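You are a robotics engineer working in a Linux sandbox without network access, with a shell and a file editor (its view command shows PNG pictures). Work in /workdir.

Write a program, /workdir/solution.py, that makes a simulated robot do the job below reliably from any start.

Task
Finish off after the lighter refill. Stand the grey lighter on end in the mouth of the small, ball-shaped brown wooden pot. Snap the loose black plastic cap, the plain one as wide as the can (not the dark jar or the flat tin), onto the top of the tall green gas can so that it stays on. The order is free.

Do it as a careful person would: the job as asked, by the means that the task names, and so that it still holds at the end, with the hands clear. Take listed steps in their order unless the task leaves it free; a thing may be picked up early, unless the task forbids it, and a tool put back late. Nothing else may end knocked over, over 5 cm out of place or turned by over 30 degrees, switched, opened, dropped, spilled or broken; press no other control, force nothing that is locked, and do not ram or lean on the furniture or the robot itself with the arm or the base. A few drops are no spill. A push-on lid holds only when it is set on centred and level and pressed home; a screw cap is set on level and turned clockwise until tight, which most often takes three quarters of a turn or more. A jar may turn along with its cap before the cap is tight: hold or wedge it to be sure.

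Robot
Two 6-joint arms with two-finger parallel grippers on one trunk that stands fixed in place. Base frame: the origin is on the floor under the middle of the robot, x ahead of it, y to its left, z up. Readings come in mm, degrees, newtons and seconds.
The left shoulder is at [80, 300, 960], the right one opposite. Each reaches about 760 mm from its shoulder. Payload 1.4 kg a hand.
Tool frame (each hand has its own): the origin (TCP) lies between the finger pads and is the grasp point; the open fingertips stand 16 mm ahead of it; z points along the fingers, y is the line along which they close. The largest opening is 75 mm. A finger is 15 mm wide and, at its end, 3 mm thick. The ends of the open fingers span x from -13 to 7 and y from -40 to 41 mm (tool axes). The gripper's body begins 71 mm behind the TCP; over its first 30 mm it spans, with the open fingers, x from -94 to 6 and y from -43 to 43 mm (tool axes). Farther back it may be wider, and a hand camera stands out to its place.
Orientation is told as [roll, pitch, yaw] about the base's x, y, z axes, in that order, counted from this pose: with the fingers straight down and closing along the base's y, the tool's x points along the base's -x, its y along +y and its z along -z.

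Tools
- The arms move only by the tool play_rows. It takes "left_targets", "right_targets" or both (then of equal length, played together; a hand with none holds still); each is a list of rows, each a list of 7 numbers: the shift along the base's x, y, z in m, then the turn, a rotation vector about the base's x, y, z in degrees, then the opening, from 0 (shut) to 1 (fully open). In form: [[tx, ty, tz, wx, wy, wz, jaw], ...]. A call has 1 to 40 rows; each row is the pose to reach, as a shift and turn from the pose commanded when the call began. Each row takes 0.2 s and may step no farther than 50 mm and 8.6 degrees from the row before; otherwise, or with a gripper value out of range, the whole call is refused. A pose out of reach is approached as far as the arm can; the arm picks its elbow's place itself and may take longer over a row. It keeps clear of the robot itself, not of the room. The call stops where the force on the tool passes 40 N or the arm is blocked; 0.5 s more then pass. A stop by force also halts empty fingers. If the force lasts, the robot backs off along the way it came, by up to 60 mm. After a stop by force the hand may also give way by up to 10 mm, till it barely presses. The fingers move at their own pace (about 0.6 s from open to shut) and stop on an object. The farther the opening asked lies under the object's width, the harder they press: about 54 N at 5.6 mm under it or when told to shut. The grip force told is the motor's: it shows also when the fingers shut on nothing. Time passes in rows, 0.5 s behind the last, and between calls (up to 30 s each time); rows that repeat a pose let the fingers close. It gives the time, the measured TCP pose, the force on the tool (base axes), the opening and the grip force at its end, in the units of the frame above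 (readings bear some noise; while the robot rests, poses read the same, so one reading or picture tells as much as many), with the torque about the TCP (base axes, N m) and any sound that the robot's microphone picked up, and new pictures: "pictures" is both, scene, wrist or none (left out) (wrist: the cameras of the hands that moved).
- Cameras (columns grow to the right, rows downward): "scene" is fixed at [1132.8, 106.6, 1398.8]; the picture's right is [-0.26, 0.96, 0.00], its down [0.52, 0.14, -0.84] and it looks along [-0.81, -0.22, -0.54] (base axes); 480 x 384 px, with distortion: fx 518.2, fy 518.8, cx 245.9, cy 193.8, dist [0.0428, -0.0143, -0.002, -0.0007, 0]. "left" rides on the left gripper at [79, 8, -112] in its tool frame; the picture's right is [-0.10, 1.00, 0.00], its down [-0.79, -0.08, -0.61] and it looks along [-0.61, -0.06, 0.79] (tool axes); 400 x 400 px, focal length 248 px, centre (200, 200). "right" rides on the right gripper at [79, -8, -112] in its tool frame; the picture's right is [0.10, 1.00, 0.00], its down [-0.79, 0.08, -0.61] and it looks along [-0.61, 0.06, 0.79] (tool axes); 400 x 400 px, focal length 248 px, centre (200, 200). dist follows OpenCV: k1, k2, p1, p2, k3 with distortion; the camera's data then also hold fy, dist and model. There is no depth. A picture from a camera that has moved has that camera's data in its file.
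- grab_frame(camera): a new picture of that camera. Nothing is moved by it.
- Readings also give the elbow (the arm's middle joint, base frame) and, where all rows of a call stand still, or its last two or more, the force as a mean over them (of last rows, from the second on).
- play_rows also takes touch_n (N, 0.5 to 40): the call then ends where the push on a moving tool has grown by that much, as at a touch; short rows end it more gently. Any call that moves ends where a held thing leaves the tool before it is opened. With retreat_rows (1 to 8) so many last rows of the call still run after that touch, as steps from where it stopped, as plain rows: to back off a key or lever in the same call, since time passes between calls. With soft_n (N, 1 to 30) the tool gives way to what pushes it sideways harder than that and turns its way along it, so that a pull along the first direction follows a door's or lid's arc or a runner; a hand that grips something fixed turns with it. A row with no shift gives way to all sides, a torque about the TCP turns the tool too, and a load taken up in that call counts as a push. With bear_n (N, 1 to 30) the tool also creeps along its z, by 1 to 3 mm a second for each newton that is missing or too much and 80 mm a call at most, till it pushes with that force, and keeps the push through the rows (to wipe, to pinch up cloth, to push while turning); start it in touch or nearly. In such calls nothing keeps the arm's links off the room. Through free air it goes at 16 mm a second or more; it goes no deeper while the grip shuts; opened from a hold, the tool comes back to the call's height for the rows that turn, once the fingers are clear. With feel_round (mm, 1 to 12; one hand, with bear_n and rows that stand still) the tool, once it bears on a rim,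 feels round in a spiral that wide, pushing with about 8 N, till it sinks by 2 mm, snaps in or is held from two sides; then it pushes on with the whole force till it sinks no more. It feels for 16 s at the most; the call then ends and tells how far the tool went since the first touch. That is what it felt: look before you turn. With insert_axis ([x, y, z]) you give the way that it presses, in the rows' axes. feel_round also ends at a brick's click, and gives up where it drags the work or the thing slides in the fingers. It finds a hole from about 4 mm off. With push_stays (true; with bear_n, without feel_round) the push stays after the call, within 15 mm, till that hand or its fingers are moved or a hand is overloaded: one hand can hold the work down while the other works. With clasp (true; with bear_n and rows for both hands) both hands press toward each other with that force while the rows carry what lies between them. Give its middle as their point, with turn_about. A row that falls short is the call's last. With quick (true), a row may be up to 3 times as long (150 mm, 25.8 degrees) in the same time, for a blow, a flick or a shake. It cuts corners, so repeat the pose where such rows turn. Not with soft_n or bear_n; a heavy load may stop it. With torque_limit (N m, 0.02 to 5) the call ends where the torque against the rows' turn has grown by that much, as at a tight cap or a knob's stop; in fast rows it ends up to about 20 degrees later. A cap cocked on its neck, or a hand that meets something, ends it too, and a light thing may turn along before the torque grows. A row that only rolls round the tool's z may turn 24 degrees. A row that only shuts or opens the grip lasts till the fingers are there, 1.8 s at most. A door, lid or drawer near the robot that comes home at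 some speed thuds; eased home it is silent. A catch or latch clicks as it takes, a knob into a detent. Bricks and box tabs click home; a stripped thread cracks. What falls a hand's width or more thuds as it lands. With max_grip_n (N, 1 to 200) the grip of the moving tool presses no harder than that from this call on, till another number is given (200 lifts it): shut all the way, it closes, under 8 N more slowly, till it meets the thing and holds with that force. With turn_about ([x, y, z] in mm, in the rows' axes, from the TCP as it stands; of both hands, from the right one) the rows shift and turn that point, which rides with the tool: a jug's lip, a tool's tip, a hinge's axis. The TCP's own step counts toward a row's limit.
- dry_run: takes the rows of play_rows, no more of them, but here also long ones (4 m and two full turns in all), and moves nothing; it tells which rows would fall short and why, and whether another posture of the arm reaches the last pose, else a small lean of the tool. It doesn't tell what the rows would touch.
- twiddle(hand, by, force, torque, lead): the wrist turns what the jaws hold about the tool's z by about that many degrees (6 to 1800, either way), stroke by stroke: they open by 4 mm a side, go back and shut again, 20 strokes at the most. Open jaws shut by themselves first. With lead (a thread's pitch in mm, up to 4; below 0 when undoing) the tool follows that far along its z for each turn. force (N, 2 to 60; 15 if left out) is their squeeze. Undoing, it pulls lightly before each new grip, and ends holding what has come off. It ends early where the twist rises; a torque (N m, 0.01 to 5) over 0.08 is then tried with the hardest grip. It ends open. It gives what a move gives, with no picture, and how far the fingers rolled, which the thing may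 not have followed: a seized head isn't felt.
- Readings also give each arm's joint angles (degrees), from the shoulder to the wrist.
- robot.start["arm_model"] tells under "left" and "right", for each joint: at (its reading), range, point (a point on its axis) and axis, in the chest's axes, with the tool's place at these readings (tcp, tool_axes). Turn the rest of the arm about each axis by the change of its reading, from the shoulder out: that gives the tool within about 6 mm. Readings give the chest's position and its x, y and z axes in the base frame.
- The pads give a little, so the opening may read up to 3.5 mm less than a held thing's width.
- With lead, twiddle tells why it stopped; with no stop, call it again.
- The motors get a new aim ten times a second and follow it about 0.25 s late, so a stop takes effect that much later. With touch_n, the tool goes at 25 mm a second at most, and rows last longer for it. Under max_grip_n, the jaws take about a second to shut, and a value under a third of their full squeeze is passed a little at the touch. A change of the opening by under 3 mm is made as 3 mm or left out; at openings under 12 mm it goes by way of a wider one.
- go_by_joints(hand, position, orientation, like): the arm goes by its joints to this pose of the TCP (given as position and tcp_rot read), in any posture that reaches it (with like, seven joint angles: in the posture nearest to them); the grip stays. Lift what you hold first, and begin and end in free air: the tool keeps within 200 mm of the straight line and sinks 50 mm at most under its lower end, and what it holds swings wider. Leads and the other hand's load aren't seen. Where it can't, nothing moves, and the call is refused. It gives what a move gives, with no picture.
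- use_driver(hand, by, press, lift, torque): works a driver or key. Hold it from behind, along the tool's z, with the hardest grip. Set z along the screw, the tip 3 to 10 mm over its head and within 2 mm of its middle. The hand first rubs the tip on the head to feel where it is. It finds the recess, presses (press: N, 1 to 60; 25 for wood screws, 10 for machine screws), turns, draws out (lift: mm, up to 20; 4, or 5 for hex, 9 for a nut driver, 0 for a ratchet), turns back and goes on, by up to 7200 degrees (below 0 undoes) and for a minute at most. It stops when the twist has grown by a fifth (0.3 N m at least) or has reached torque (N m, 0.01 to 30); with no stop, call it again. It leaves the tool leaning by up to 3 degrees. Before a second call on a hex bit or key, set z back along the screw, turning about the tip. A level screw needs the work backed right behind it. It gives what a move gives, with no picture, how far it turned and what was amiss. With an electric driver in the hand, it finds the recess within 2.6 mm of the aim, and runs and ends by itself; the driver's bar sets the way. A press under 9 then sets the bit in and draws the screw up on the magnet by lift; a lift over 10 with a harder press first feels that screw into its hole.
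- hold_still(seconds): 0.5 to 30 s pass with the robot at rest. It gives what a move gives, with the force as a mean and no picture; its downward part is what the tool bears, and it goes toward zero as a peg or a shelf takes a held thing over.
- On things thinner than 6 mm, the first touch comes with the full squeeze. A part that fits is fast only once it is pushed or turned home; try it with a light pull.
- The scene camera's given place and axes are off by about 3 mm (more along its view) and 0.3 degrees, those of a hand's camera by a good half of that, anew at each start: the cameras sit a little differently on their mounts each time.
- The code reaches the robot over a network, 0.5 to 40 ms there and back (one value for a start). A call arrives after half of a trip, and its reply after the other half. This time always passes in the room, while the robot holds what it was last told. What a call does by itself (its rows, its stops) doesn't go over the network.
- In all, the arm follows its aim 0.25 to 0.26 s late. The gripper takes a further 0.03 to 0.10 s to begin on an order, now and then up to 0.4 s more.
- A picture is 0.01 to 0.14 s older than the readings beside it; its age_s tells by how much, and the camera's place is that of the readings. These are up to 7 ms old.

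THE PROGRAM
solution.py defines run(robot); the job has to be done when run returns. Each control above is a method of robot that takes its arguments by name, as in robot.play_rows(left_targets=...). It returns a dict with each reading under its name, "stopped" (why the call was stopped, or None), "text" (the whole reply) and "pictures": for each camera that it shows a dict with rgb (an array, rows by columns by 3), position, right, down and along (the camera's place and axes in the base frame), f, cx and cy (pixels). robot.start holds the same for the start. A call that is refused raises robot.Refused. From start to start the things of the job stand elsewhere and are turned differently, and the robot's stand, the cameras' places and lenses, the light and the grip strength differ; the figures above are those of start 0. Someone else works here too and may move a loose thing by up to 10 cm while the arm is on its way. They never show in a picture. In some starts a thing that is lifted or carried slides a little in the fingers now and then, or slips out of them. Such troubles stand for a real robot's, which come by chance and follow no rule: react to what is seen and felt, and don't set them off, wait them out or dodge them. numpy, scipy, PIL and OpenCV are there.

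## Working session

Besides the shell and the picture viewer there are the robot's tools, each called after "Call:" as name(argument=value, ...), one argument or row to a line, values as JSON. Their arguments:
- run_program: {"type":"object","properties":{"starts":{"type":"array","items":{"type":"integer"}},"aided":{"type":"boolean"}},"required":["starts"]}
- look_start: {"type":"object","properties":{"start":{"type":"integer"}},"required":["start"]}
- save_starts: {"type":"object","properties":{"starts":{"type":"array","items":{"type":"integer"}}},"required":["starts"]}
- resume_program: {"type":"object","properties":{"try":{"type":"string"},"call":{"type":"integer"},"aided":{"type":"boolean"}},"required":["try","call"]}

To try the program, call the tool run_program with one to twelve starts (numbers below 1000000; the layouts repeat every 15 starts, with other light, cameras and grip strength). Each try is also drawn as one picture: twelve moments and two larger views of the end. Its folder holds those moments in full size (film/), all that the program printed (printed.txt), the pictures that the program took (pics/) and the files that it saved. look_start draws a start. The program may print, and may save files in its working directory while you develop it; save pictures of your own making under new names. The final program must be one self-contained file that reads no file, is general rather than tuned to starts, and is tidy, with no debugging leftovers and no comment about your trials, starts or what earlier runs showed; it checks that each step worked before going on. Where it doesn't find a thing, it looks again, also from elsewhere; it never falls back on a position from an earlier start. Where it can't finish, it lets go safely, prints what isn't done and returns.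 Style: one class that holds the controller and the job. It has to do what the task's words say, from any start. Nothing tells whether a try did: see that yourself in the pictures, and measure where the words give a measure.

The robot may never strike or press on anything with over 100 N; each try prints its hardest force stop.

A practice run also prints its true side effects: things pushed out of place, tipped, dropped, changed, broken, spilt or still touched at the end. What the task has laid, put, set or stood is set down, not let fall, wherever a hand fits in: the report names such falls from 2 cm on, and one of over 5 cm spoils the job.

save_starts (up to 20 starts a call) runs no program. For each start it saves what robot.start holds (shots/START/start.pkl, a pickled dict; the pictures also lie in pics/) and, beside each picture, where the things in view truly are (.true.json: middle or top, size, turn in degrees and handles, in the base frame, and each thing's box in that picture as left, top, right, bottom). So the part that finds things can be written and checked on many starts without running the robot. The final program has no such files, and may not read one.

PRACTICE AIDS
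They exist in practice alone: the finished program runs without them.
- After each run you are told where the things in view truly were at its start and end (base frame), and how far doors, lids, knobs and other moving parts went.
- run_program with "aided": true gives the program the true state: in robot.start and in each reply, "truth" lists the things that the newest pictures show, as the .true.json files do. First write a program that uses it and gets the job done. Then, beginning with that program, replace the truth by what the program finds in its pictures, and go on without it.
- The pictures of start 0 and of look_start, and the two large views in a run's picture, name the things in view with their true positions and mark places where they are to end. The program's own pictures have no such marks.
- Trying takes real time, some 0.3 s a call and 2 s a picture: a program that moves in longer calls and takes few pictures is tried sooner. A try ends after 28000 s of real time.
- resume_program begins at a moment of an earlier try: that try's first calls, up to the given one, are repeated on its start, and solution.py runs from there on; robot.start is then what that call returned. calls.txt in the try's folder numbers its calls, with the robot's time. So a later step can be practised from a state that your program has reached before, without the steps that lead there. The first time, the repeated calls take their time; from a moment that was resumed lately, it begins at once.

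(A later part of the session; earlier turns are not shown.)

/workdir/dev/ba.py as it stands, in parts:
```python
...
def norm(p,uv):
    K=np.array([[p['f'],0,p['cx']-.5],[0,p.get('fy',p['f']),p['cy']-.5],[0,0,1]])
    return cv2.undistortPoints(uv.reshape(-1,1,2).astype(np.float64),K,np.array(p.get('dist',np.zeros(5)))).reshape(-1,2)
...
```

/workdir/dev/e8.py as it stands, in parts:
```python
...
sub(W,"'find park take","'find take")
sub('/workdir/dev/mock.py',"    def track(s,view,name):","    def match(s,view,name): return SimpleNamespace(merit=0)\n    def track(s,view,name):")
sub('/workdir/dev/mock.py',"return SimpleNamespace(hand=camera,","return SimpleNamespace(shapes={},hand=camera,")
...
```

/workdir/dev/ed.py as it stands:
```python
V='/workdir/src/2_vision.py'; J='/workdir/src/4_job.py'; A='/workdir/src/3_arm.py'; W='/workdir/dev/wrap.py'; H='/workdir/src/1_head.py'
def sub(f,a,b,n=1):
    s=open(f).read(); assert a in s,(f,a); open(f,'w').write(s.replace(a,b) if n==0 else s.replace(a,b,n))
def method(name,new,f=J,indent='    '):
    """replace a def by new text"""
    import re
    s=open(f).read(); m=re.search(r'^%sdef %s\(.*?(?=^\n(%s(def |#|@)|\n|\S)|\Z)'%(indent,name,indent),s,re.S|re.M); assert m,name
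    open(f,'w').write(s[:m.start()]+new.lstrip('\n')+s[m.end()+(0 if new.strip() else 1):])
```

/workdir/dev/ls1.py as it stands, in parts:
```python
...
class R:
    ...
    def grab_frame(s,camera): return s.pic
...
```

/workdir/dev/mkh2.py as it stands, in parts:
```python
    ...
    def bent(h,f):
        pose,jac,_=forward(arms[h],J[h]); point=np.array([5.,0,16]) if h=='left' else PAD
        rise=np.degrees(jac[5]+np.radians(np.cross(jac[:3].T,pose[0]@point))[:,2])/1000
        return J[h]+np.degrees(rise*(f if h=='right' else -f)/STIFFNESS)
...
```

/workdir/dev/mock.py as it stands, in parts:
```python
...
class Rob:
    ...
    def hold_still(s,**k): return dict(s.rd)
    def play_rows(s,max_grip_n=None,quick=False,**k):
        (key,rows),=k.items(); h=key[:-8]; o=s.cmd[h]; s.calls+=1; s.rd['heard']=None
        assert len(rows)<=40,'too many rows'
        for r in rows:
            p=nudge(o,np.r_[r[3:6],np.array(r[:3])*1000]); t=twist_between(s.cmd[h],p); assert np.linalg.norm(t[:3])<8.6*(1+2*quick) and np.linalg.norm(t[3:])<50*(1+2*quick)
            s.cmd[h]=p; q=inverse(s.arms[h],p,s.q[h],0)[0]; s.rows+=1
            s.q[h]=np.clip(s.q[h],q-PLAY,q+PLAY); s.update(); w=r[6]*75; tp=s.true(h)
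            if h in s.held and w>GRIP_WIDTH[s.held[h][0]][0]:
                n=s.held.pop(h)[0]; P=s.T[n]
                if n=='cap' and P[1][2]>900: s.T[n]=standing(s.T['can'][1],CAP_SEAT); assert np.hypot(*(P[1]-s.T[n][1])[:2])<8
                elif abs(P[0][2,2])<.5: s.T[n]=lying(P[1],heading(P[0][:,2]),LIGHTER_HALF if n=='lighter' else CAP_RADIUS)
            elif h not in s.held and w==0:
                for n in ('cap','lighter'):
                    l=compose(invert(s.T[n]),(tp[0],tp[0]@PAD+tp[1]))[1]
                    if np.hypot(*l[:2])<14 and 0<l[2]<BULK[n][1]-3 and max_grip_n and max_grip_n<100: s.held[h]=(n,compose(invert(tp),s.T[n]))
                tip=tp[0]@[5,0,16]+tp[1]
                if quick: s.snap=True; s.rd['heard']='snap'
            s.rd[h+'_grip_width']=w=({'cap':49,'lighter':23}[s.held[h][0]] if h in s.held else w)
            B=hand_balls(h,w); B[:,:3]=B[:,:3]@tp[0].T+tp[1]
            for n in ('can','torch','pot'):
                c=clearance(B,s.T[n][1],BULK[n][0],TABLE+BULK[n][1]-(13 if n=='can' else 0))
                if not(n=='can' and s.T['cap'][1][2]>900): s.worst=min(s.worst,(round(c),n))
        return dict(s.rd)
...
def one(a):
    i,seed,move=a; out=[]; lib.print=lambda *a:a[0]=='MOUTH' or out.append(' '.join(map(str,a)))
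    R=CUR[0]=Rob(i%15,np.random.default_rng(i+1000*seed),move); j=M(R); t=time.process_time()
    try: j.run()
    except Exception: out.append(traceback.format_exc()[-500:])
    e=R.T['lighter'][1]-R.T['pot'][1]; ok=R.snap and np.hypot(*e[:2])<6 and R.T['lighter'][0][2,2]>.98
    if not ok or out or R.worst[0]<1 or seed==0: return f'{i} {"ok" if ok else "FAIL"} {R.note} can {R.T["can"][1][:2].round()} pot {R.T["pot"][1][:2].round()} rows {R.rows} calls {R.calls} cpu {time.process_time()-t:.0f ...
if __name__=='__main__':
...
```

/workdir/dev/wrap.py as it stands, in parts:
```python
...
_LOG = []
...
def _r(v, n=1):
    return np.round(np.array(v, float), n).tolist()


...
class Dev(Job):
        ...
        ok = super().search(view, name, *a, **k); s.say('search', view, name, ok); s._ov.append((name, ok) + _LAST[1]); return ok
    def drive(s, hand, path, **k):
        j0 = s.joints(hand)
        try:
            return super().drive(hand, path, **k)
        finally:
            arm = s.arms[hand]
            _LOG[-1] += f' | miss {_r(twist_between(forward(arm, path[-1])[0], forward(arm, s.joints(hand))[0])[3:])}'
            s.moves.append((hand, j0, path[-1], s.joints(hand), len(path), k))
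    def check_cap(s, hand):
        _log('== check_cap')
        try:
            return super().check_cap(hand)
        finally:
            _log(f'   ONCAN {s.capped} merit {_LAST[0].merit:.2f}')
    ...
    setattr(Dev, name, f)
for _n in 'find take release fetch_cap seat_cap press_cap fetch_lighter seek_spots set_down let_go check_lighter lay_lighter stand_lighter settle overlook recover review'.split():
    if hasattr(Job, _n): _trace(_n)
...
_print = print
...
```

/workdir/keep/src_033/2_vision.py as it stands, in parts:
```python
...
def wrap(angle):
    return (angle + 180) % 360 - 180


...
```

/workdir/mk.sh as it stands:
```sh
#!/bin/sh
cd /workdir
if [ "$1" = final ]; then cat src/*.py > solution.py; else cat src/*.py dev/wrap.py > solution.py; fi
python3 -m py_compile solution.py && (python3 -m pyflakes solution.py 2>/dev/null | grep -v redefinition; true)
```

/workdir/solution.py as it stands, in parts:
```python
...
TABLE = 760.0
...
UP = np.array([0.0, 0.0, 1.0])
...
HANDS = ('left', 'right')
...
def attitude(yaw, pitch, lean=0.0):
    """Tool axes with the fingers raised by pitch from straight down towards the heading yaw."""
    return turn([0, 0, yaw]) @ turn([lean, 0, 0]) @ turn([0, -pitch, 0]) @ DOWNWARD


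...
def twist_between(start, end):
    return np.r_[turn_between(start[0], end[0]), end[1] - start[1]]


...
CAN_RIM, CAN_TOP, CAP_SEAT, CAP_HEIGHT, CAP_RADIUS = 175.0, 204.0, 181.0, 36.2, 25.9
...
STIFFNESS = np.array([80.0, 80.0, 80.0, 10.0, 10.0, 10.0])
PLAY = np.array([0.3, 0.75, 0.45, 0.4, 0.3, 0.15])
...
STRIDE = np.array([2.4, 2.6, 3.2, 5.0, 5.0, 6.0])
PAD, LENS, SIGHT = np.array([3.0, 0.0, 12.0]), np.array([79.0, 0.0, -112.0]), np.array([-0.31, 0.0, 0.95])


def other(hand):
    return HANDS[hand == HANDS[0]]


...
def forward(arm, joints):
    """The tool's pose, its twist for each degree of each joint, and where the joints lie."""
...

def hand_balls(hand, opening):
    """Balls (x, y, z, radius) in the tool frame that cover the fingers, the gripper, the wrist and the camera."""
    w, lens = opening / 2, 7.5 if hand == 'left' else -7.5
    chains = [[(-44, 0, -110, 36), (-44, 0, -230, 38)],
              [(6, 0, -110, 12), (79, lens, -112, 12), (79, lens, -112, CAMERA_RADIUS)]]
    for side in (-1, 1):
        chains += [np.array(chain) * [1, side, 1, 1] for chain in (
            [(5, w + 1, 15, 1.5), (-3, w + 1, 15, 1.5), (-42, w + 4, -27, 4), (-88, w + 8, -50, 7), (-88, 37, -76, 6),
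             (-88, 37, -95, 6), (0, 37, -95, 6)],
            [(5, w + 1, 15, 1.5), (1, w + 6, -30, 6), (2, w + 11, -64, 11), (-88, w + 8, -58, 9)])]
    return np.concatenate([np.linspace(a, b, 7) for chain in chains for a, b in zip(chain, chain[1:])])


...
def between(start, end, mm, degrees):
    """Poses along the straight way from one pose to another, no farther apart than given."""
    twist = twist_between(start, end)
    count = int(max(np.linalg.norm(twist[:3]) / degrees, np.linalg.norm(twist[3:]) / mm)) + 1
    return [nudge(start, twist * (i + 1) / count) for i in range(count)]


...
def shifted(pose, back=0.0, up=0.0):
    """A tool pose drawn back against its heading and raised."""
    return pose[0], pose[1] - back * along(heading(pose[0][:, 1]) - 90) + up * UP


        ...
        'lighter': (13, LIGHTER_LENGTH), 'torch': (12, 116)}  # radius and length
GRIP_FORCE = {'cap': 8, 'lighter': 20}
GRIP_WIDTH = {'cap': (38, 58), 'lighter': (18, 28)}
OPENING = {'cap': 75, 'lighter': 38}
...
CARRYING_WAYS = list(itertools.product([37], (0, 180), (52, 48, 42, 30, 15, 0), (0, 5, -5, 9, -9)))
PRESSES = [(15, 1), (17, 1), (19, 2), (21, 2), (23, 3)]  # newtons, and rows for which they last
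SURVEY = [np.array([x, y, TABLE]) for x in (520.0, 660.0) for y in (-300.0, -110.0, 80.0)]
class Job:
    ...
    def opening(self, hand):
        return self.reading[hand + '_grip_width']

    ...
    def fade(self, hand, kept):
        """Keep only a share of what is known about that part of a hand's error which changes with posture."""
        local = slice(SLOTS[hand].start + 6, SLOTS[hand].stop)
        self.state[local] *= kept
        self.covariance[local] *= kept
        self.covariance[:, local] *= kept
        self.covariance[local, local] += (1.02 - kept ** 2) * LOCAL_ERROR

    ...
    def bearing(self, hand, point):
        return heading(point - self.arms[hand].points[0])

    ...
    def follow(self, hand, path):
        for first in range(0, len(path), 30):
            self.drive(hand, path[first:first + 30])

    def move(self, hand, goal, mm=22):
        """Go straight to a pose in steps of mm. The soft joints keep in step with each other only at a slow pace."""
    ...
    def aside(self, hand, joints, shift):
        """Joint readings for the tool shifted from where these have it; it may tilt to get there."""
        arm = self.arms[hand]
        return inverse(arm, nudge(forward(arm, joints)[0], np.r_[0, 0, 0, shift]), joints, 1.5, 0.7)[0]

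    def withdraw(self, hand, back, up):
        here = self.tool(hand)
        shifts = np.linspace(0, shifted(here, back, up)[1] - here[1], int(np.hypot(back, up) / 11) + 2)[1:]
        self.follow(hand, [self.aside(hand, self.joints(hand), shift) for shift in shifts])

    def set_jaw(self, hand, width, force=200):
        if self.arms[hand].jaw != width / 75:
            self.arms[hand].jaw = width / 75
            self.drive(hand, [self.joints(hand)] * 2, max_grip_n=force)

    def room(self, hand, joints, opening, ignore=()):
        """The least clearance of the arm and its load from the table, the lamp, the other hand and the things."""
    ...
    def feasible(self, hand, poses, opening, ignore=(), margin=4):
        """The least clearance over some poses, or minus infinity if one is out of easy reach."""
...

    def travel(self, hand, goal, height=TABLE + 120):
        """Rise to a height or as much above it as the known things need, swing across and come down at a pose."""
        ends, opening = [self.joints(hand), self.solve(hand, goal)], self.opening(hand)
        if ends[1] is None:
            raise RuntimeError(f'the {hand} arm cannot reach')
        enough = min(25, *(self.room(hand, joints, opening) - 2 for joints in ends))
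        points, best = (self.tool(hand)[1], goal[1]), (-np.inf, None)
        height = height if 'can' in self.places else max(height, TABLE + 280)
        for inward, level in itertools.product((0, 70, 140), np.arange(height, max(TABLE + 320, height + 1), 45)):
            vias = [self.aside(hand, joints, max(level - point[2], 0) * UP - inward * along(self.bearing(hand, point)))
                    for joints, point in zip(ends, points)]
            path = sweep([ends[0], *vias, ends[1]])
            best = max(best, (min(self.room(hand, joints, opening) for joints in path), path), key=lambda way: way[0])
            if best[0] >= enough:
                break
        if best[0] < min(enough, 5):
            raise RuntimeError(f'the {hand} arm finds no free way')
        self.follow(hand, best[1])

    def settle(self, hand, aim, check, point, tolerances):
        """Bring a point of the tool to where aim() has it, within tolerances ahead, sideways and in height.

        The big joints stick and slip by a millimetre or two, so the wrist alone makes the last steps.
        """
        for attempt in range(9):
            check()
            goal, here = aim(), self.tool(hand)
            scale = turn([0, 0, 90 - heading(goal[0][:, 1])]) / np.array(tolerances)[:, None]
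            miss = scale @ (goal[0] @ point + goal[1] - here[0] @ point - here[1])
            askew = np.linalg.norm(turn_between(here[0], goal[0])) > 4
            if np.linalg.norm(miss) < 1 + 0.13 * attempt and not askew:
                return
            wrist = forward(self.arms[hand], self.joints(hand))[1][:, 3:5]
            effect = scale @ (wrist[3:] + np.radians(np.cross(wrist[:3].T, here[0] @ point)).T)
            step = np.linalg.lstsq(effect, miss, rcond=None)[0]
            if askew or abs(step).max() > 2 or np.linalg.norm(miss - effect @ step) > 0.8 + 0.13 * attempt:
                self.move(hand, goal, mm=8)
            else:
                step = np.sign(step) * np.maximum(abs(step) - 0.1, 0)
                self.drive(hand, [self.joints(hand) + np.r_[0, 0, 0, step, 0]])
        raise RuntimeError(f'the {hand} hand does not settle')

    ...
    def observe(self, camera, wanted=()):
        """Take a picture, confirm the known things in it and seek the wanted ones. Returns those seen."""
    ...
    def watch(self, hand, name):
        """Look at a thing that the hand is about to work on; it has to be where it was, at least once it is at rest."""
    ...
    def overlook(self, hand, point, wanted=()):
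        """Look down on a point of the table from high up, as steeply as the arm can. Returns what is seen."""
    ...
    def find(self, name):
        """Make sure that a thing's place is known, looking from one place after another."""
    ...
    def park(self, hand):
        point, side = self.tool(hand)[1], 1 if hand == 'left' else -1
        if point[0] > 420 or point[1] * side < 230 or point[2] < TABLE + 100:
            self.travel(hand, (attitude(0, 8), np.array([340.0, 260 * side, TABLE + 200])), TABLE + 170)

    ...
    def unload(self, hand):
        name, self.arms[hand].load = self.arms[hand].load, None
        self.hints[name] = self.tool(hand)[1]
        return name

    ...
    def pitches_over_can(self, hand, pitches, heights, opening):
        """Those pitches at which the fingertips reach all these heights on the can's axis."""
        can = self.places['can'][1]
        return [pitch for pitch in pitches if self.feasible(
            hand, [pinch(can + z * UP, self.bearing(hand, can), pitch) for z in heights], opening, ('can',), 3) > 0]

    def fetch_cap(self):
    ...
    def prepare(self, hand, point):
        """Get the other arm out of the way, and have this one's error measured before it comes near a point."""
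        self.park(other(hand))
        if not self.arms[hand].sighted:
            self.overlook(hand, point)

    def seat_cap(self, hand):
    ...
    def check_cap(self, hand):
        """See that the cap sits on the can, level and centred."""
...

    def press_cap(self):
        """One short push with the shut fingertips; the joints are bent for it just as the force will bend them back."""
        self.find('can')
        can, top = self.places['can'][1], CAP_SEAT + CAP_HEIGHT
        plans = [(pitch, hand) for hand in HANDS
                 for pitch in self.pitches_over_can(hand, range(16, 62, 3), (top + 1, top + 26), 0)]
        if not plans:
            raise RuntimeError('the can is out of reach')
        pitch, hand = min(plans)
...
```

View /workdir/v/a.png

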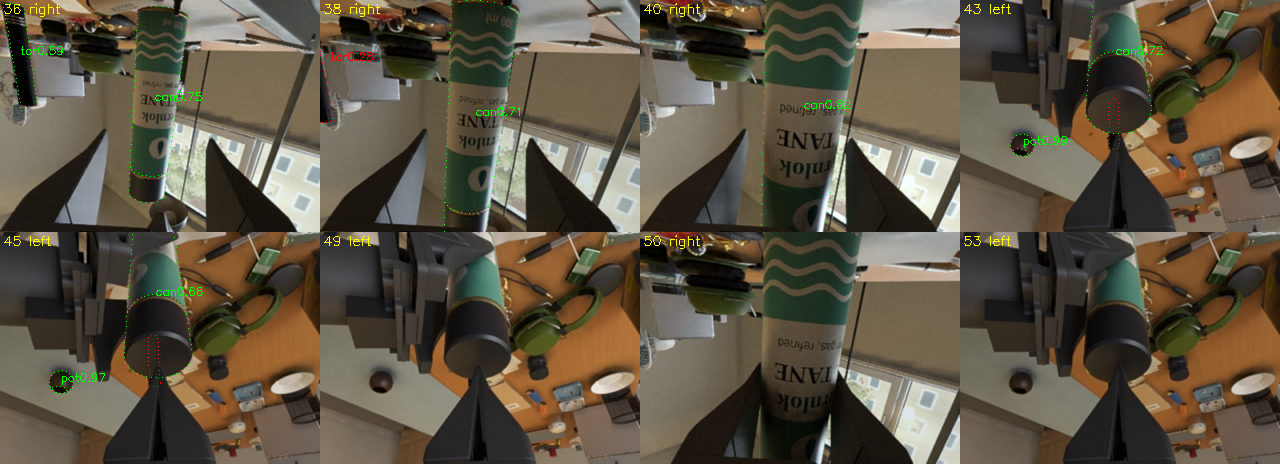

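```bash
cd /workdir; sed -n 1,215p src/2_vision.py
```

```text
# Geometry

def turn(vector):
    return Rotation.from_rotvec(vector, degrees=True).as_matrix()


def turn_between(start, end):
    return Rotation.from_matrix(end @ start.T).as_rotvec(degrees=True)


def attitude(yaw, pitch, lean=0.0):
    """Tool axes with the fingers raised by pitch from straight down towards the heading yaw."""
    return turn([0, 0, yaw]) @ turn([lean, 0, 0]) @ turn([0, -pitch, 0]) @ DOWNWARD


def heading(vector):
    return np.degrees(np.arctan2(vector[1], vector[0]))


def along(yaw):
    return turn([0, 0, yaw])[:, 0]


def compose(outer, inner):
    return outer[0] @ inner[0], outer[0] @ inner[1] + outer[1]


def invert(pose):
    return pose[0].T, -pose[0].T @ pose[1]


def nudge(pose, twist):
    return turn(twist[:3]) @ pose[0], pose[1] + twist[3:]


def twist_between(start, end):
    return np.r_[turn_between(start[0], end[0]), end[1] - start[1]]


def spread(*sigmas):
    return np.diag(np.square(sigmas, dtype=float))


# Shapes. Each has its origin in the middle of its foot and its z along its axis.

def rings(*profile, flat=1.0, boxy=2.0):
    angle = np.linspace(0, 2 * np.pi, 56, endpoint=False)
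    c, s = np.cos(angle), np.sin(angle)
    k = (abs(c) ** boxy + abs(s) ** boxy) ** (-1 / boxy)
    return np.concatenate([np.c_[flat * r * k * c, r * k * s, np.full_like(c, z)] for r, z in profile])


def contour(points, contrast='any', seen='always', bleed=0.3):
    """The hull of the points is an edge; a bright side bleeds over it by some tenths of a pixel."""
    return SimpleNamespace(points=points, contrast=contrast, seen=seen, bleed=bleed)


CONTRASTS = {'any': None, 'dark inside': np.array([0.58, 0.58, 0.58]), 'green outside': np.array([-1.2, 0.9, 0.3])}
OVAL = dict(flat=0.555, boxy=2.33)
CAN_RIM, CAN_TOP, CAP_SEAT, CAP_HEIGHT, CAP_RADIUS = 175.0, 204.0, 181.0, 36.2, 25.9
POT_FLOOR, POT_HEIGHT, POT_RADIUS = 3.5, 49.3, 27.6
LIGHTER_BODY, LIGHTER_LENGTH, LIGHTER_HALF = 69.1, 80.5, 6.9
CAP_PROFILE = [(CAP_RADIUS, 0), (CAP_RADIUS, 34.4), (24.0, CAP_HEIGHT)]
BALL = [(np.sqrt(POT_RADIUS ** 2 - (0.94 * (z - 26.4)) ** 2), z) for z in np.linspace(0, POT_HEIGHT, 13)]
SHAPES = {
    'can': [contour(rings((26.1, 0), (26.2, 177), (16.3, 191)), bleed=0.25),
            contour(rings((26.1, CAN_RIM)), 'green outside', 'near side', 0.0)],
    'cap': [contour(rings(*CAP_PROFILE), 'dark inside', bleed=0.45)],
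    'pot': [contour(rings(*BALL), 'dark inside'),
            contour(rings((17.1, POT_HEIGHT)), 'dark inside', 'from above')],
    'lighter': [contour(rings((12.4, 0), (12.4, LIGHTER_BODY), **OVAL), bleed=0.1),
                contour(rings((12.4, 0), **OVAL), 'dark inside', 'from below', 0.1)],
    'torch': [contour(rings((10.0, 0), (10.0, 115.0)), 'dark inside')],
}
CAPPED_CAN = [contour(rings((26.1, 0), *((r, CAP_SEAT + z) for r, z in CAP_PROFILE)), bleed=0.3), SHAPES['can'][1]]
TONES = {'can': 'green', 'cap': 'dark', 'pot': 'brown', 'lighter': 'grey', 'torch': 'dark'}
FINGERS_SHUT = np.array([[(203, 162), (185, 185), (140, 252), (130, 292), (203, 292)],
                         [(203, 162), (222, 190), (272, 265), (275, 292), (203, 292)]])
FINGERS_OPEN = np.array([[(136, 156), (110, 182), (35, 240), (0, 285), (128, 285)],
                         [(270, 168), (290, 193), (372, 265), (385, 285), (262, 314)]])
FINGERTIP = np.array([(6, 0, 16), (6, 2.65, 16), (-4, -0.1, 16), (6, 11.4, -30), (-44, -1.1, -27)])
MARGIN = 100


# Vision

def make_view(picture, hand=None, opening=0.0):
    """A picture made ready for measuring, with the pixels that the own gripper leaves free."""
    rgb = np.ascontiguousarray(picture['rgb'])
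    focal = np.array([picture['f'], picture.get('fy', picture['f'])])
    centre = np.array([picture['cx'], picture['cy']]) - 0.5
    if 'dist' in picture:
        matrix = np.array([[focal[0], 0, centre[0]], [0, focal[1], centre[1]], [0, 0, 1]])
        rgb = cv2.undistort(rgb, matrix, np.array(picture['dist']))
    hidden = np.zeros(rgb.shape[:2], np.uint8)
    if hand:
        for finger in FINGERS_SHUT + (FINGERS_OPEN - FINGERS_SHUT) * opening / 75:
            cv2.fillPoly(hidden, [finger.astype(np.int32)], 1)
        hidden[275:] = 1
        hidden = cv2.dilate(hidden[:, ::1 if hand == 'right' else -1].copy(), np.ones((15, 15), np.uint8))
    free = np.pad(1.0 - hidden[3:-3, 3:-3], 3).astype(np.float32)
    soft = cv2.GaussianBlur(rgb.astype(np.float32), (0, 0), 0.8) + 4
    light = soft.mean(2) / np.percentile(soft.mean(2), 90)
    red, blue = np.log(soft[..., 0] / soft[..., 1]), np.log(soft[..., 2] / soft[..., 1])
    tones = {'green': red < -0.05, 'dark': (light < 0.5) & ((red > -0.1) | (blue > -0.1)),
             'brown': (light < 0.55) & (red > 0.08),
             'grey': (light > 0.2) & (abs(red - 0.17) < 0.25) & (abs(blue + 0.27) < 0.35)}
    axes = Rotation.from_matrix(np.array([picture['right'], picture['down'], picture['along']]).T).as_matrix()
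    image = cv2.GaussianBlur(np.sqrt(rgb.astype(np.float32) + 8), (0, 0), 0.6)
    return SimpleNamespace(
        shapes=dict(SHAPES), hand=hand, focal=focal, centre=centre, free=free, light=light, maps={},
        tones={name: tone.astype(np.float32) for name, tone in tones.items()},
        image=image, white=2 * np.log(np.percentile(image[:190].mean(2), 90)),
        camera=(axes, np.array(picture['position'], float)))


def project(view, points):
    """Pixels and depths of points."""
    local = (points - view.camera[1]) @ view.camera[0]
    depth = np.maximum(local[..., 2:], 10)
    return local[..., :2] / depth * view.focal + view.centre, depth


def sample(image, pixels):
    grid = pixels.astype(np.float32).reshape(len(pixels), -1, 2)
    return cv2.remap(image, grid, None, cv2.INTER_LINEAR).reshape(pixels.shape[:-1] + image.shape[2:])


def outline(view, shape, pose, most=160):
    """Points along the shape's visible edges, with their outward normals in the picture."""
    axes, origin = pose
    eye = (view.camera[1] - origin) @ axes
    found = []
    for part in shape:
        slope = (eye[2] - part.points[0, 2]) / np.linalg.norm(eye)
        if part.seen == 'from above' and slope < 0.1 or part.seen == 'from below' and slope > -0.1:
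            continue
        pixels, depth = project(view, part.points @ axes.T + origin)
        hull = cv2.convexHull(pixels.astype(np.float32), returnPoints=False)[:, 0]
        after = np.roll(hull, -1)
        side = pixels[after] - pixels[hull]
        length = np.hypot(*side.T) + 1e-9
        ends = np.cumsum(length)
        marks = np.arange(0, ends[-1], max(2.5, ends[-1] / most))
        i = np.searchsorted(ends, marks)
        share = ((ends[i] - marks) / length[i])[:, None]
        first, second = share / depth[hull[i]], (1 - share) / depth[after[i]]
        points = (part.points[hull[i]] * first + part.points[after[i]] * second) / (first + second)
        normals = side[i, ::-1] * [1, -1] / length[i, None]
        keep = (points[:, :2] * (eye - points)[:, :2]).sum(1) > 0 if part.seen == 'near side' else slice(None)
        if len(points[keep]):
            found.append((part, points[keep] @ axes.T + origin, normals[keep]))
    return found


def find_edges(view, part, pixels, normals, reach):
    """Offset to the likeliest edge along each normal, and how clear that edge is."""
    steps = np.arange(-reach - 1, reach + 1.01, 0.5)
    across = np.array([-1, 0, 1])[:, None, None] * (normals[:, ::-1] * [1, -1])
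    profile = sample(view.image, pixels[:, None] + steps[:, None] * normals[:, None] + across[:, :, None]).mean(0)
    change, steps = profile[:, 2:] - profile[:, :-2], steps[2:-2]
    contrast = CONTRASTS[part.contrast]
    strength = np.linalg.norm(change, axis=2) if contrast is None else np.maximum(change @ contrast, 0)
    before, here, behind = strength[:, :-2], strength[:, 1:-1], strength[:, 2:]
    merit = (here > before) * (here >= behind) * here / (here + 1) * np.exp(-0.5 * (steps / reach) ** 2)
    rows, best = np.arange(len(merit)), merit.argmax(1)
    a, b, c = before[rows, best], here[rows, best], behind[rows, best]
    offset = steps[best] + 0.25 * np.clip((a - c) / np.minimum(a - 2 * b + c, -1e-6), -1, 1)
    return offset + part.bleed, b * b / (b * b + 0.25 ** 2) * (merit.max(1) > 0)


def fit_outline(view, shape, pose, prior, covariance):
    """Pull the shape from the pose onto the picture's edges, held by a Gaussian prior on its twist."""
    stiffness = np.linalg.inv(covariance)
    for reach in (5, 4, 3, 2.5, 2, 1.5, 1.5):
        slopes, offsets, clarity, free = [], [], [], []
        for part, points, normals in outline(view, shape, pose):
            pixels, depth = project(view, points)
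            lateral = normals * view.focal / depth
            inward = -(normals * (pixels - view.centre)).sum(1) / depth[:, 0]
            push = np.c_[lateral, inward] @ view.camera[0].T
            slopes.append(np.c_[np.radians(np.cross(points - pose[1], push)), push])
            offset, clear = find_edges(view, part, pixels, normals, reach)
            free.append(sample(view.free, pixels) > 0.99)
            offsets.append(offset)
            clarity.append(clear * free[-1])
        slopes, offsets, clarity, free = map(np.concatenate, (slopes, offsets, clarity, free))
        pull, step = stiffness @ twist_between(pose, prior), np.zeros(6)
        for _ in range(4):
            weight = clarity / (1 + (2.5 * (offsets - slopes @ step) / reach) ** 2) ** 2
            information = slopes.T @ (slopes * weight[:, None]) + stiffness
            step = np.linalg.solve(information, slopes.T @ (weight * offsets) + pull)
        pose = nudge(pose, step)
    twist = twist_between(prior, pose)
    match = (clarity * (abs(offsets - slopes @ step) < 0.9)).sum() / max(free.sum(), 30)
    return SimpleNamespace(pose=pose, twist=twist, covariance=np.linalg.inv(information), match=match,
                           shown=free.mean(), surprise=np.sqrt(twist @ stiffness @ twist))


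def response_maps(view, kind):
    """Padded maps of a tone, or of how well each pixel suits an edge in each of 16 directions."""
    if kind not in view.maps:
        if kind in view.tones:
            maps = view.tones[kind][None]
        else:
            smooth = cv2.GaussianBlur(view.image, (0, 0), 1.0)
            slope = np.stack([cv2.Sobel(smooth, cv2.CV_32F, *order) / 8 for order in ((1, 0), (0, 1))], 2)
            if CONTRASTS[kind] is None:
                strongest = np.square(slope).sum(2, keepdims=True).argmax(3)[..., None]
                slope = np.take_along_axis(slope, strongest, 3)[..., 0] * 1.7
            else:
                slope = slope @ CONTRASTS[kind]
            slope = slope / np.sqrt(np.square(slope).sum(2, keepdims=True) + 0.2 ** 2)
            angle = np.arange(16) * np.pi / 8
```

```bash
cd /workdir; cat > dev/e50.py <<'EOF'
from ed import *
sub(A,"PAD, LENS, SIGHT = np.array([3.0, 0.0, 12.0]), np.array([79.0, 0.0, -112.0]), np.array([-0.31, 0.0, 0.95])\n",
"""PAD, TIP = np.array([3.0, 0.0, 12.0]), np.array([5.0, 0.0, 16.0])
LENS, SIGHT = np.array([79.0, 0.0, -112.0]), np.array([-0.31, 0.0, 0.95])
""")
sub(A,"def hand_balls(", '''def bent(arm, joints, point, force):
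    """The angles to aim at so that the soft joints, held at these, push a point of the tool upwards with a force."""
    pose, jacobian, _ = forward(arm, joints)
    levers = np.degrees(jacobian[5] + np.radians(np.cross(jacobian[:3].T, pose[0] @ point))[:, 2]) / 1000
    return joints + np.degrees(levers * force / STIFFNESS)


def hand_balls(''')
sub(J,"PRESSES = [(15, 1), (17, 1), (19, 2), (21, 2), (23, 3)]  # newtons, and rows for which they last",
 "PRESSES = [(16, 12), (18, 12), (20, 12), (16, 0), (19, 0), (23, 0)]  # the push on the cap and the pull on the can")
method('drive','''
    def rows(self, hand, path, pace):
        """The rows for a path of joint angles, each led by the play that friction takes up, and the last aim."""
        arm, before = self.arms[hand], self.joints(hand)
        poses, lag = [forward(arm, before + arm.lag)[0]], arm.lag
        for joints in path:
            lag, before = np.clip(lag + 12 * (joints - before), -PLAY, PLAY), joints
            poses += between(poses[-1], forward(arm, joints + lag)[0], 48 * pace, 8.4 * pace)
        twists = np.array([twist_between(poses[0], pose) for pose in poses[1:] + poses[-1:]])
        return np.c_[twists[:, 3:] / 1000, twists[:, :3], np.full(len(twists), arm.jaw)].tolist(), before + lag

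    def drive(self, paths, **options):
        """Play a path of joint angles for each hand that is to move."""
        starts, aims = {hand: self.joints(hand) for hand in paths}, {}
        for hand, path in paths.items():
            options[hand + '_targets'], aims[hand] = self.rows(hand, path, 3 if options.get('quick') else 1)
        self.reading = self.robot.play_rows(**options)
        self.snapped |= 'snap' in str(self.reading.get('heard'))
        stopped = self.reading['stopped']
        for hand, aim in aims.items():
            short = np.zeros(6) if stopped else aim - self.joints(hand)
            self.arms[hand].lag = short if abs(short).max() > 3 else np.clip(short, -PLAY, PLAY)
            self.fade(hand, np.exp(-np.linalg.norm(self.joints(hand) - starts[hand]) / 60))
        if stopped:
            self.reading = self.robot.hold_still(seconds=1.5)
        for hand in paths:
            if self.arms[hand].load and self.opening(hand) < GRIP_WIDTH[self.arms[hand].load][0] - 6:
                raise RuntimeError(f'the {self.unload(hand)} slipped out of the fingers')
        if stopped:
            raise RuntimeError(f'an arm was stopped: {stopped}')
''')
sub(J,"self.drive(hand, path[first:first + 30])","self.drive({hand: path[first:first + 30]})")
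sub(J,"self.drive(hand, [self.joints(hand)] * 2, max_grip_n=force)","self.drive({hand: [self.joints(hand)] * 2}, max_grip_n=force)")
sub(J,"self.drive(hand, [self.joints(hand) + np.r_[0, 0, 0, step, 0]])","self.drive({hand: [self.joints(hand) + np.r_[0, 0, 0, step, 0]]})")
sub(J,"def travel(self, hand, goal, height=TABLE + 120):","def travel(self, hand, goal, height=TABLE + 120, ignore=()):")
sub(J,"self.room(hand, joints, opening) - 2 for","self.room(hand, joints, opening, ignore) - 2 for")
sub(J,"            best = max(best, (min(self.room(hand, joints, opening) for joints in path), path), key=lambda way: way[0])\n",
"""            room = min(self.room(hand, joints, opening, ignore) for joints in path)
            best = max(best, (room, path), key=lambda way: way[0])
""")
method('press_cap','''
    def can_grasp(self, hand, back=0.0):
        can = self.places['can'][1]
        axes = attitude(self.bearing(hand, can), 76)
        return shifted((axes, can + 97 * UP - axes @ PAD / 2), back, 0.1 * back)

    @contextlib.contextmanager
    def holding_can(self, hand):
        """Grip the can from the side where it stands, and draw the hand back again afterwards."""
        outside = self.can_grasp(hand, 110)
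        self.set_jaw(hand, 75)
        self.travel(hand, outside, ignore=['other hand'])
        try:
            for back in (55, 0):
                self.watch(hand, 'can')
                outside = self.can_grasp(hand, 110)
                self.move(hand, self.can_grasp(hand, back), mm=12)
            self.settle(hand, lambda: self.can_grasp(hand), lambda: self.watch(hand, 'can'), PAD, (3, 2, 6))
            self.set_jaw(hand, 0, GRIP_FORCE['can'])
            if not GRIP_WIDTH['can'][0] < self.opening(hand) < GRIP_WIDTH['can'][1]:
                raise RuntimeError('the fingers missed the can')
            yield
        finally:
            self.set_jaw(hand, 75)
            self.move(hand, outside, mm=12)

    def tap(self, hand):
        """One short push on the cap, against a pull of the other hand on the can if that is to be had.

        The pull keeps the push off the paper under the can, which would ruck up and shift what lies on it.
        """
        push, pull = PRESSES[min(self.presses, len(PRESSES) - 1)]
        self.presses += 1
        helper, joints = other(hand), self.joints(hand)
        grasps = [self.can_grasp(helper, back) for back in (0, 110)]
        helped = pull and self.arms[helper].sighted and self.feasible(helper, grasps, 75, ('can',)) > 10
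        paths = {hand: [bent(self.arms[hand], joints, TIP, -share * push) for share in (0.4, 1, 0)]
                 + [self.aside(hand, joints, 12 * UP)]}
        with self.holding_can(helper) if helped else contextlib.nullcontext():
            if helped:
                paths[helper] = [bent(self.arms[helper], self.joints(helper), PAD, share * pull)
                                 for share in (0.55, 1, 0.3, 0)]
            with contextlib.suppress(RuntimeError):  # a stop only cuts the push short
                self.drive(paths, quick=True)
            self.withdraw(hand, 10, 12)

    def press_cap(self):
        """Bring the shut fingertips over the middle of the seated cap, tap it, and listen for the snap."""
        self.find('can')
        can, top = self.places['can'][1], CAP_SEAT + CAP_HEIGHT
        plans = [(pitch, hand) for hand in HANDS
                 for pitch in self.pitches_over_can(hand, range(16, 62, 3), (top + 1, top + 26), 0)]
        if not plans:
            raise RuntimeError('the can is out of reach')
        pitch, hand = min(plans)
        axes = attitude(self.bearing(hand, can), pitch)

        def over(height):
            return axes, self.places['can'][1] + (top + height) * UP - axes @ TIP

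        self.prepare(hand, can)
        self.travel(hand, shifted(over(25), 30), TABLE + 240)
        self.set_jaw(hand, 75)
        self.check_cap(hand)
        if not self.snapped:
            self.set_jaw(hand, 0)
            self.move(hand, over(18), mm=12)
            self.watch(hand, 'can')
            self.move(hand, over(5), mm=6)
            self.settle(hand, lambda: over(5), lambda: self.watch(hand, 'can'), TIP, (2.5, 2, 2.5))
            self.tap(hand)
            self.move(hand, shifted(over(25), 30), mm=10)
            self.set_jaw(hand, 75)
            self.check_cap(hand)
        self.park(hand)
        if not self.snapped:
            raise RuntimeError('the cap does not snap')
''')
sub(J,"GRIP_FORCE = {'cap': 8, 'lighter': 20}","GRIP_FORCE = {'can': 50, 'cap': 8, 'lighter': 20}")
sub(J,"GRIP_WIDTH = {'cap': (38, 58),","GRIP_WIDTH = {'can': (45, 58), 'cap': (38, 58),")
method('drive','''
    def drive(s, paths, **k):
        j0 = {h: s.joints(h) for h in paths}
        try:
            return super().drive(paths, **k)
        finally:
            for hand, path in paths.items():
                arm = s.arms[hand]
                _LOG[-1] += f' | miss {_r(twist_between(forward(arm, path[-1])[0], forward(arm, s.joints(hand))[0])[3:])}'
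                s.moves.append((hand, j0[hand], path[-1], s.joints(hand), len(path), k))
''',W) if 0 else None
s=open(W).read(); a=s.index('    def drive(s, hand, path'); b=s.index('    def check_cap(s, hand)')
open(W,'w').write(s[:a]+'''    def drive(s, paths, **k):
        j0 = {h: s.joints(h) for h in paths}
        try:
            return super().drive(paths, **k)
        finally:
            for hand, path in paths.items():
                arm = s.arms[hand]
                _LOG[-1] += f' | miss {_r(twist_between(forward(arm, path[-1])[0], forward(arm, s.joints(hand))[0])[3:])}'
                s.moves.append((hand, j0[hand], path[-1], s.joints(hand), len(path), k))
'''+s[b:])
sub(W,"seat_cap press_cap","seat_cap press_cap tap")
M='/workdir/dev/mock.py'
sub(M,"""    def play_rows(s,max_grip_n=None,quick=False,**k):
""","""    def play_rows(s,max_grip_n=None,quick=False,**k):
        if len(k)==2:
            assert len(k['left_targets'])==len(k['right_targets']),'unequal rows'; s.two=True
            for a,b in k.items(): o=s.play_rows(max_grip_n,quick,**{a:b})
            return o
""")
sub(M,"if not ok or out or","if not ok or out or not hasattr(R,'two') or")
sub(M,"{R.note} can","{R.note} {'' if hasattr(R,'two') else 'ONEHAND'} can".replace("'",'"'))
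EOF
cd dev && python3 e50.py && cd .. && ./mk.sh final && awk 'length>120' solution.py; cd dev; head -20 lib.py; OMP_NUM_THREADS=1 python3 mock.py 15 1
```

```text
import pickle,glob,sys,numpy as np
for f in sorted(glob.glob('/workdir/src/*.py')): exec(compile(open(f).read(),f,'exec'))
np.set_printoptions(precision=2,suppress=True,linewidth=200)
def load(run):
    return pickle.load(open(glob.glob('/workdir/runs/'+run)[0]+'/calls.pkl','rb'))
def rpose(o,hand):
    return Rotation.from_euler('xyz',o[hand+'_tcp_rot'],degrees=True).as_matrix()@DOWNWARD,np.array(o[hand+'_position'],float)
def frames(L):
    """(n, camera, picture, reading, truth)"""
    rd=L['start']; out=[]
    for i,(n,k,o) in enumerate(L['calls']):
        if n=='grab_frame': out.append((i+1,k['camera'],o['pictures'][k['camera']],rd,{t['name']:t for t in o.get('truth') or []}))
        else: rd=o
    return out
def toolviews(L):
    """views with camera in the tool frame"""
    mount={h:((np.eye(3),np.zeros(3)),.5) for h in HANDS}; V={}
    for n,cam,p,rd,tr in frames(L):
        if cam=='scene': continue
        w=rd[cam+'_grip_width']; v=make_view(p,cam,w); told=compose(invert(rpose(rd,cam)),v.camera)
0 ok  ONEHAND can [549. 113.] pot [ 569. -249.] rows 946 calls 91 cpu 5 (3, 'pot') ['Setback: the fingers missed the can.', 'Setback: the fingers missed the can.', 'Setback: the fingers missed the can.']
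1 ok  ONEHAND can [499. 113.] pot [ 586. -285.] rows 933 calls 93 cpu 7 (3, 'pot') ['Setback: the fingers missed the can.', 'Setback: the fingers missed the can.', 'Setback: the fingers missed the can.']
2 ok  ONEHAND can [499.  63.] pot [ 581. -265.] rows 933 calls 93 cpu 5 (3, 'pot') ['Setback: the fingers missed the can.', 'Setback: the fingers missed the can.', 'Setback: the fingers missed the can.']
3 ok  ONEHAND can [499. 113.] pot [ 635. -175.] rows 951 calls 92 cpu 6 (3, 'pot') ['Setback: the fingers missed the can.', 'Setback: the fingers missed the can.', 'Setback: the fingers missed the can.']
4 ok  ONEHAND can [499. 113.] pot [ 501. -195.] rows 1012 calls 96 cpu 6 (2, 'pot') ['Setback: the fingers missed the can.', 'Setback: the fingers missed the can.', 'Setback: the fingers missed the can.']
5 ok  ONEHAND can [499. 113.] pot [ 723. -156.] rows 953 calls 94 cpu 6 (2, 'pot') ['Setback: the fingers missed the can.', 'Setback: the fingers missed the can.', 'Setback: the fingers missed the can.']
6 ok  ONEHAND can [499. 113.] pot [ 681. -198.] rows 916 calls 91 cpu 5 (3, 'pot') ['Setback: the fingers missed the can.', 'Setback: the fingers missed the can.', 'Setback: the fingers missed the can.']
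7 ok  ONEHAND can [499. 113.] pot [ 647. -277.] rows 937 calls 92 cpu 5 (3, 'pot') ['Setback: the fingers missed the can.', 'Setback: the fingers missed the can.', 'Setback: the fingers missed the can.']
8 ok  ONEHAND can [499. 113.] pot [ 653. -243.] rows 920 calls 91 cpu 4 (2, 'pot') ['Setback: the fingers missed the can.', 'Setback: the fingers missed the can.', 'Setback: the fingers missed the can.']
9 ok  ONEHAND can [499. 113.] pot [ 572. -202.] rows 953 calls 93 cpu 5 (2, 'pot') ['Setback: the fingers missed the can.', 'Setback: the fingers missed the can.', 'Setback: the fingers missed the can.']
10 ok  ONEHAND can [499. 163.] pot [ 570. -241.] rows 943 calls 93 cpu 4 (2, 'pot') ['Setback: the fingers missed the can.', 'Setback: the fingers missed the can.', 'Setback: the fingers missed the can.']
11 ok  ONEHAND can [499. 113.] pot [ 546. -257.] rows 931 calls 93 cpu 7 (2, 'pot') ['Setback: the fingers missed the can.', 'Setback: the fingers missed the can.', 'Setback: the fingers missed the can.']
12 ok  ONEHAND can [499. 113.] pot [ 710. -154.] rows 911 calls 90 cpu 5 (2, 'pot') ['Setback: the fingers missed the can.', 'Setback: the fingers missed the can.', 'Setback: the fingers missed the can.']
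13 ok  ONEHAND can [549. 163.] pot [ 636. -224.] rows 1013 calls 94 cpu 6 (2, 'pot') ['Setback: the fingers missed the can.', 'Setback: the fingers missed the can.', 'Setback: the fingers missed the can.']
14 ok  ONEHAND can [499.  63.] pot [ 590. -236.] rows 939 calls 93 cpu 5 (2, 'pot') ['Setback: the fingers missed the can.', 'Setback: the fingers missed the can.', 'Setback: the fingers missed the can.']
```

```bash
cd /workdir/dev; python3 - <<'EOF'
from ed import *
sub('/workdir/dev/mock.py',"            s.rd[h+'_grip_width']=w=(","            if w==0 and h not in s.held and tp[1][2]<880 and np.hypot(*(tp[1]-s.T['can'][1])[:2])<20: w=52\n            s.rd[h+'_grip_width']=w=(")
sub('/workdir/dev/mock.py',"            return o\n","            return o\n")
EOF
OMP_NUM_THREADS=1 python3 mock.py 15 1 | cut -c1-200
cat > mkx2.py <<'EOF'
"""mkx2.py n "(push,pull),.." : aided repeated two-hand taps through the real press_cap (cap only)"""
import sys,glob
src = ''.join(open(f).read() for f in sorted(glob.glob('/workdir/src/*.py'))) + open('/workdir/dev/wrap.py').read()
open('/workdir/solution.py','w').write(src+f'\nCOUNT={sys.argv[1]}\nVAR=[{sys.argv[2]}]\n'+'''
class X(Dev):
    def truth(self):
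        T={t['name']:t for t in self.robot.grab_frame(camera='scene')['truth']}
        return np.array(T['paper tissue strip']['own_corners'])[:,:2],np.array(T['butane can']['centre'][:2]),T['butane can']['yaw'],T['butane can']['tilt']
    def drive(self, paths, **k):
        try: return super().drive(paths, **k)
        finally:
            if k.get('quick'):
                o=[c[2] for c in self.robot.calls if c[1].get('quick')][-1]
                self.note=('!' if 'snap' in str(o.get('heard')) else '')+('B' if 'blocked' in str(o['stopped']) else 'F' if o['stopped'] else '')+('s' if 'short' in o['text'] else '')+str(len(paths))
    def run(self):
        self.observe('scene', ['can', 'pot', 'cap', 'torch'])
        self.overlook('right', self.places['can'][1] - [0, 50, 0])
        self.fetch_cap(); self.seat_cap('left'); a=self.truth(); out=[]
        self.park=lambda hand: None
        for k in range(COUNT):
            PRESSES[:]=[VAR[k%len(VAR)]]; self.snapped=False; self.note='-'
            try: self.press_cap()
            except RuntimeError as e:
                if 'snap' not in str(e): self.note+=' '+str(e)[:50]
            b=self.truth(); out.append(f'{self.note} {np.linalg.norm(a[0]-b[0],axis=1).max():.0f}/{np.linalg.norm(a[1]-b[1]):.0f}/{abs(b[2]-a[2]):.0f}'); a=b
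            if b[3]>5: break
        _print('; '.join(out))
Dev = X
''')
EOF
python3 mkx2.py 8 "(16,12)"; cd ..
```

```text
13 FAIL  ONEHAND can [549. 163.] pot [ 636. -224.] rows 582 calls 56 cpu 4 (2, 'pot') ['^^\n  File "/workdir/src/4_job.py", line 616, in tap\n    self.drive(paths, quick=True)\n    ~~~~~~~~~~^^^^^^^^^
```

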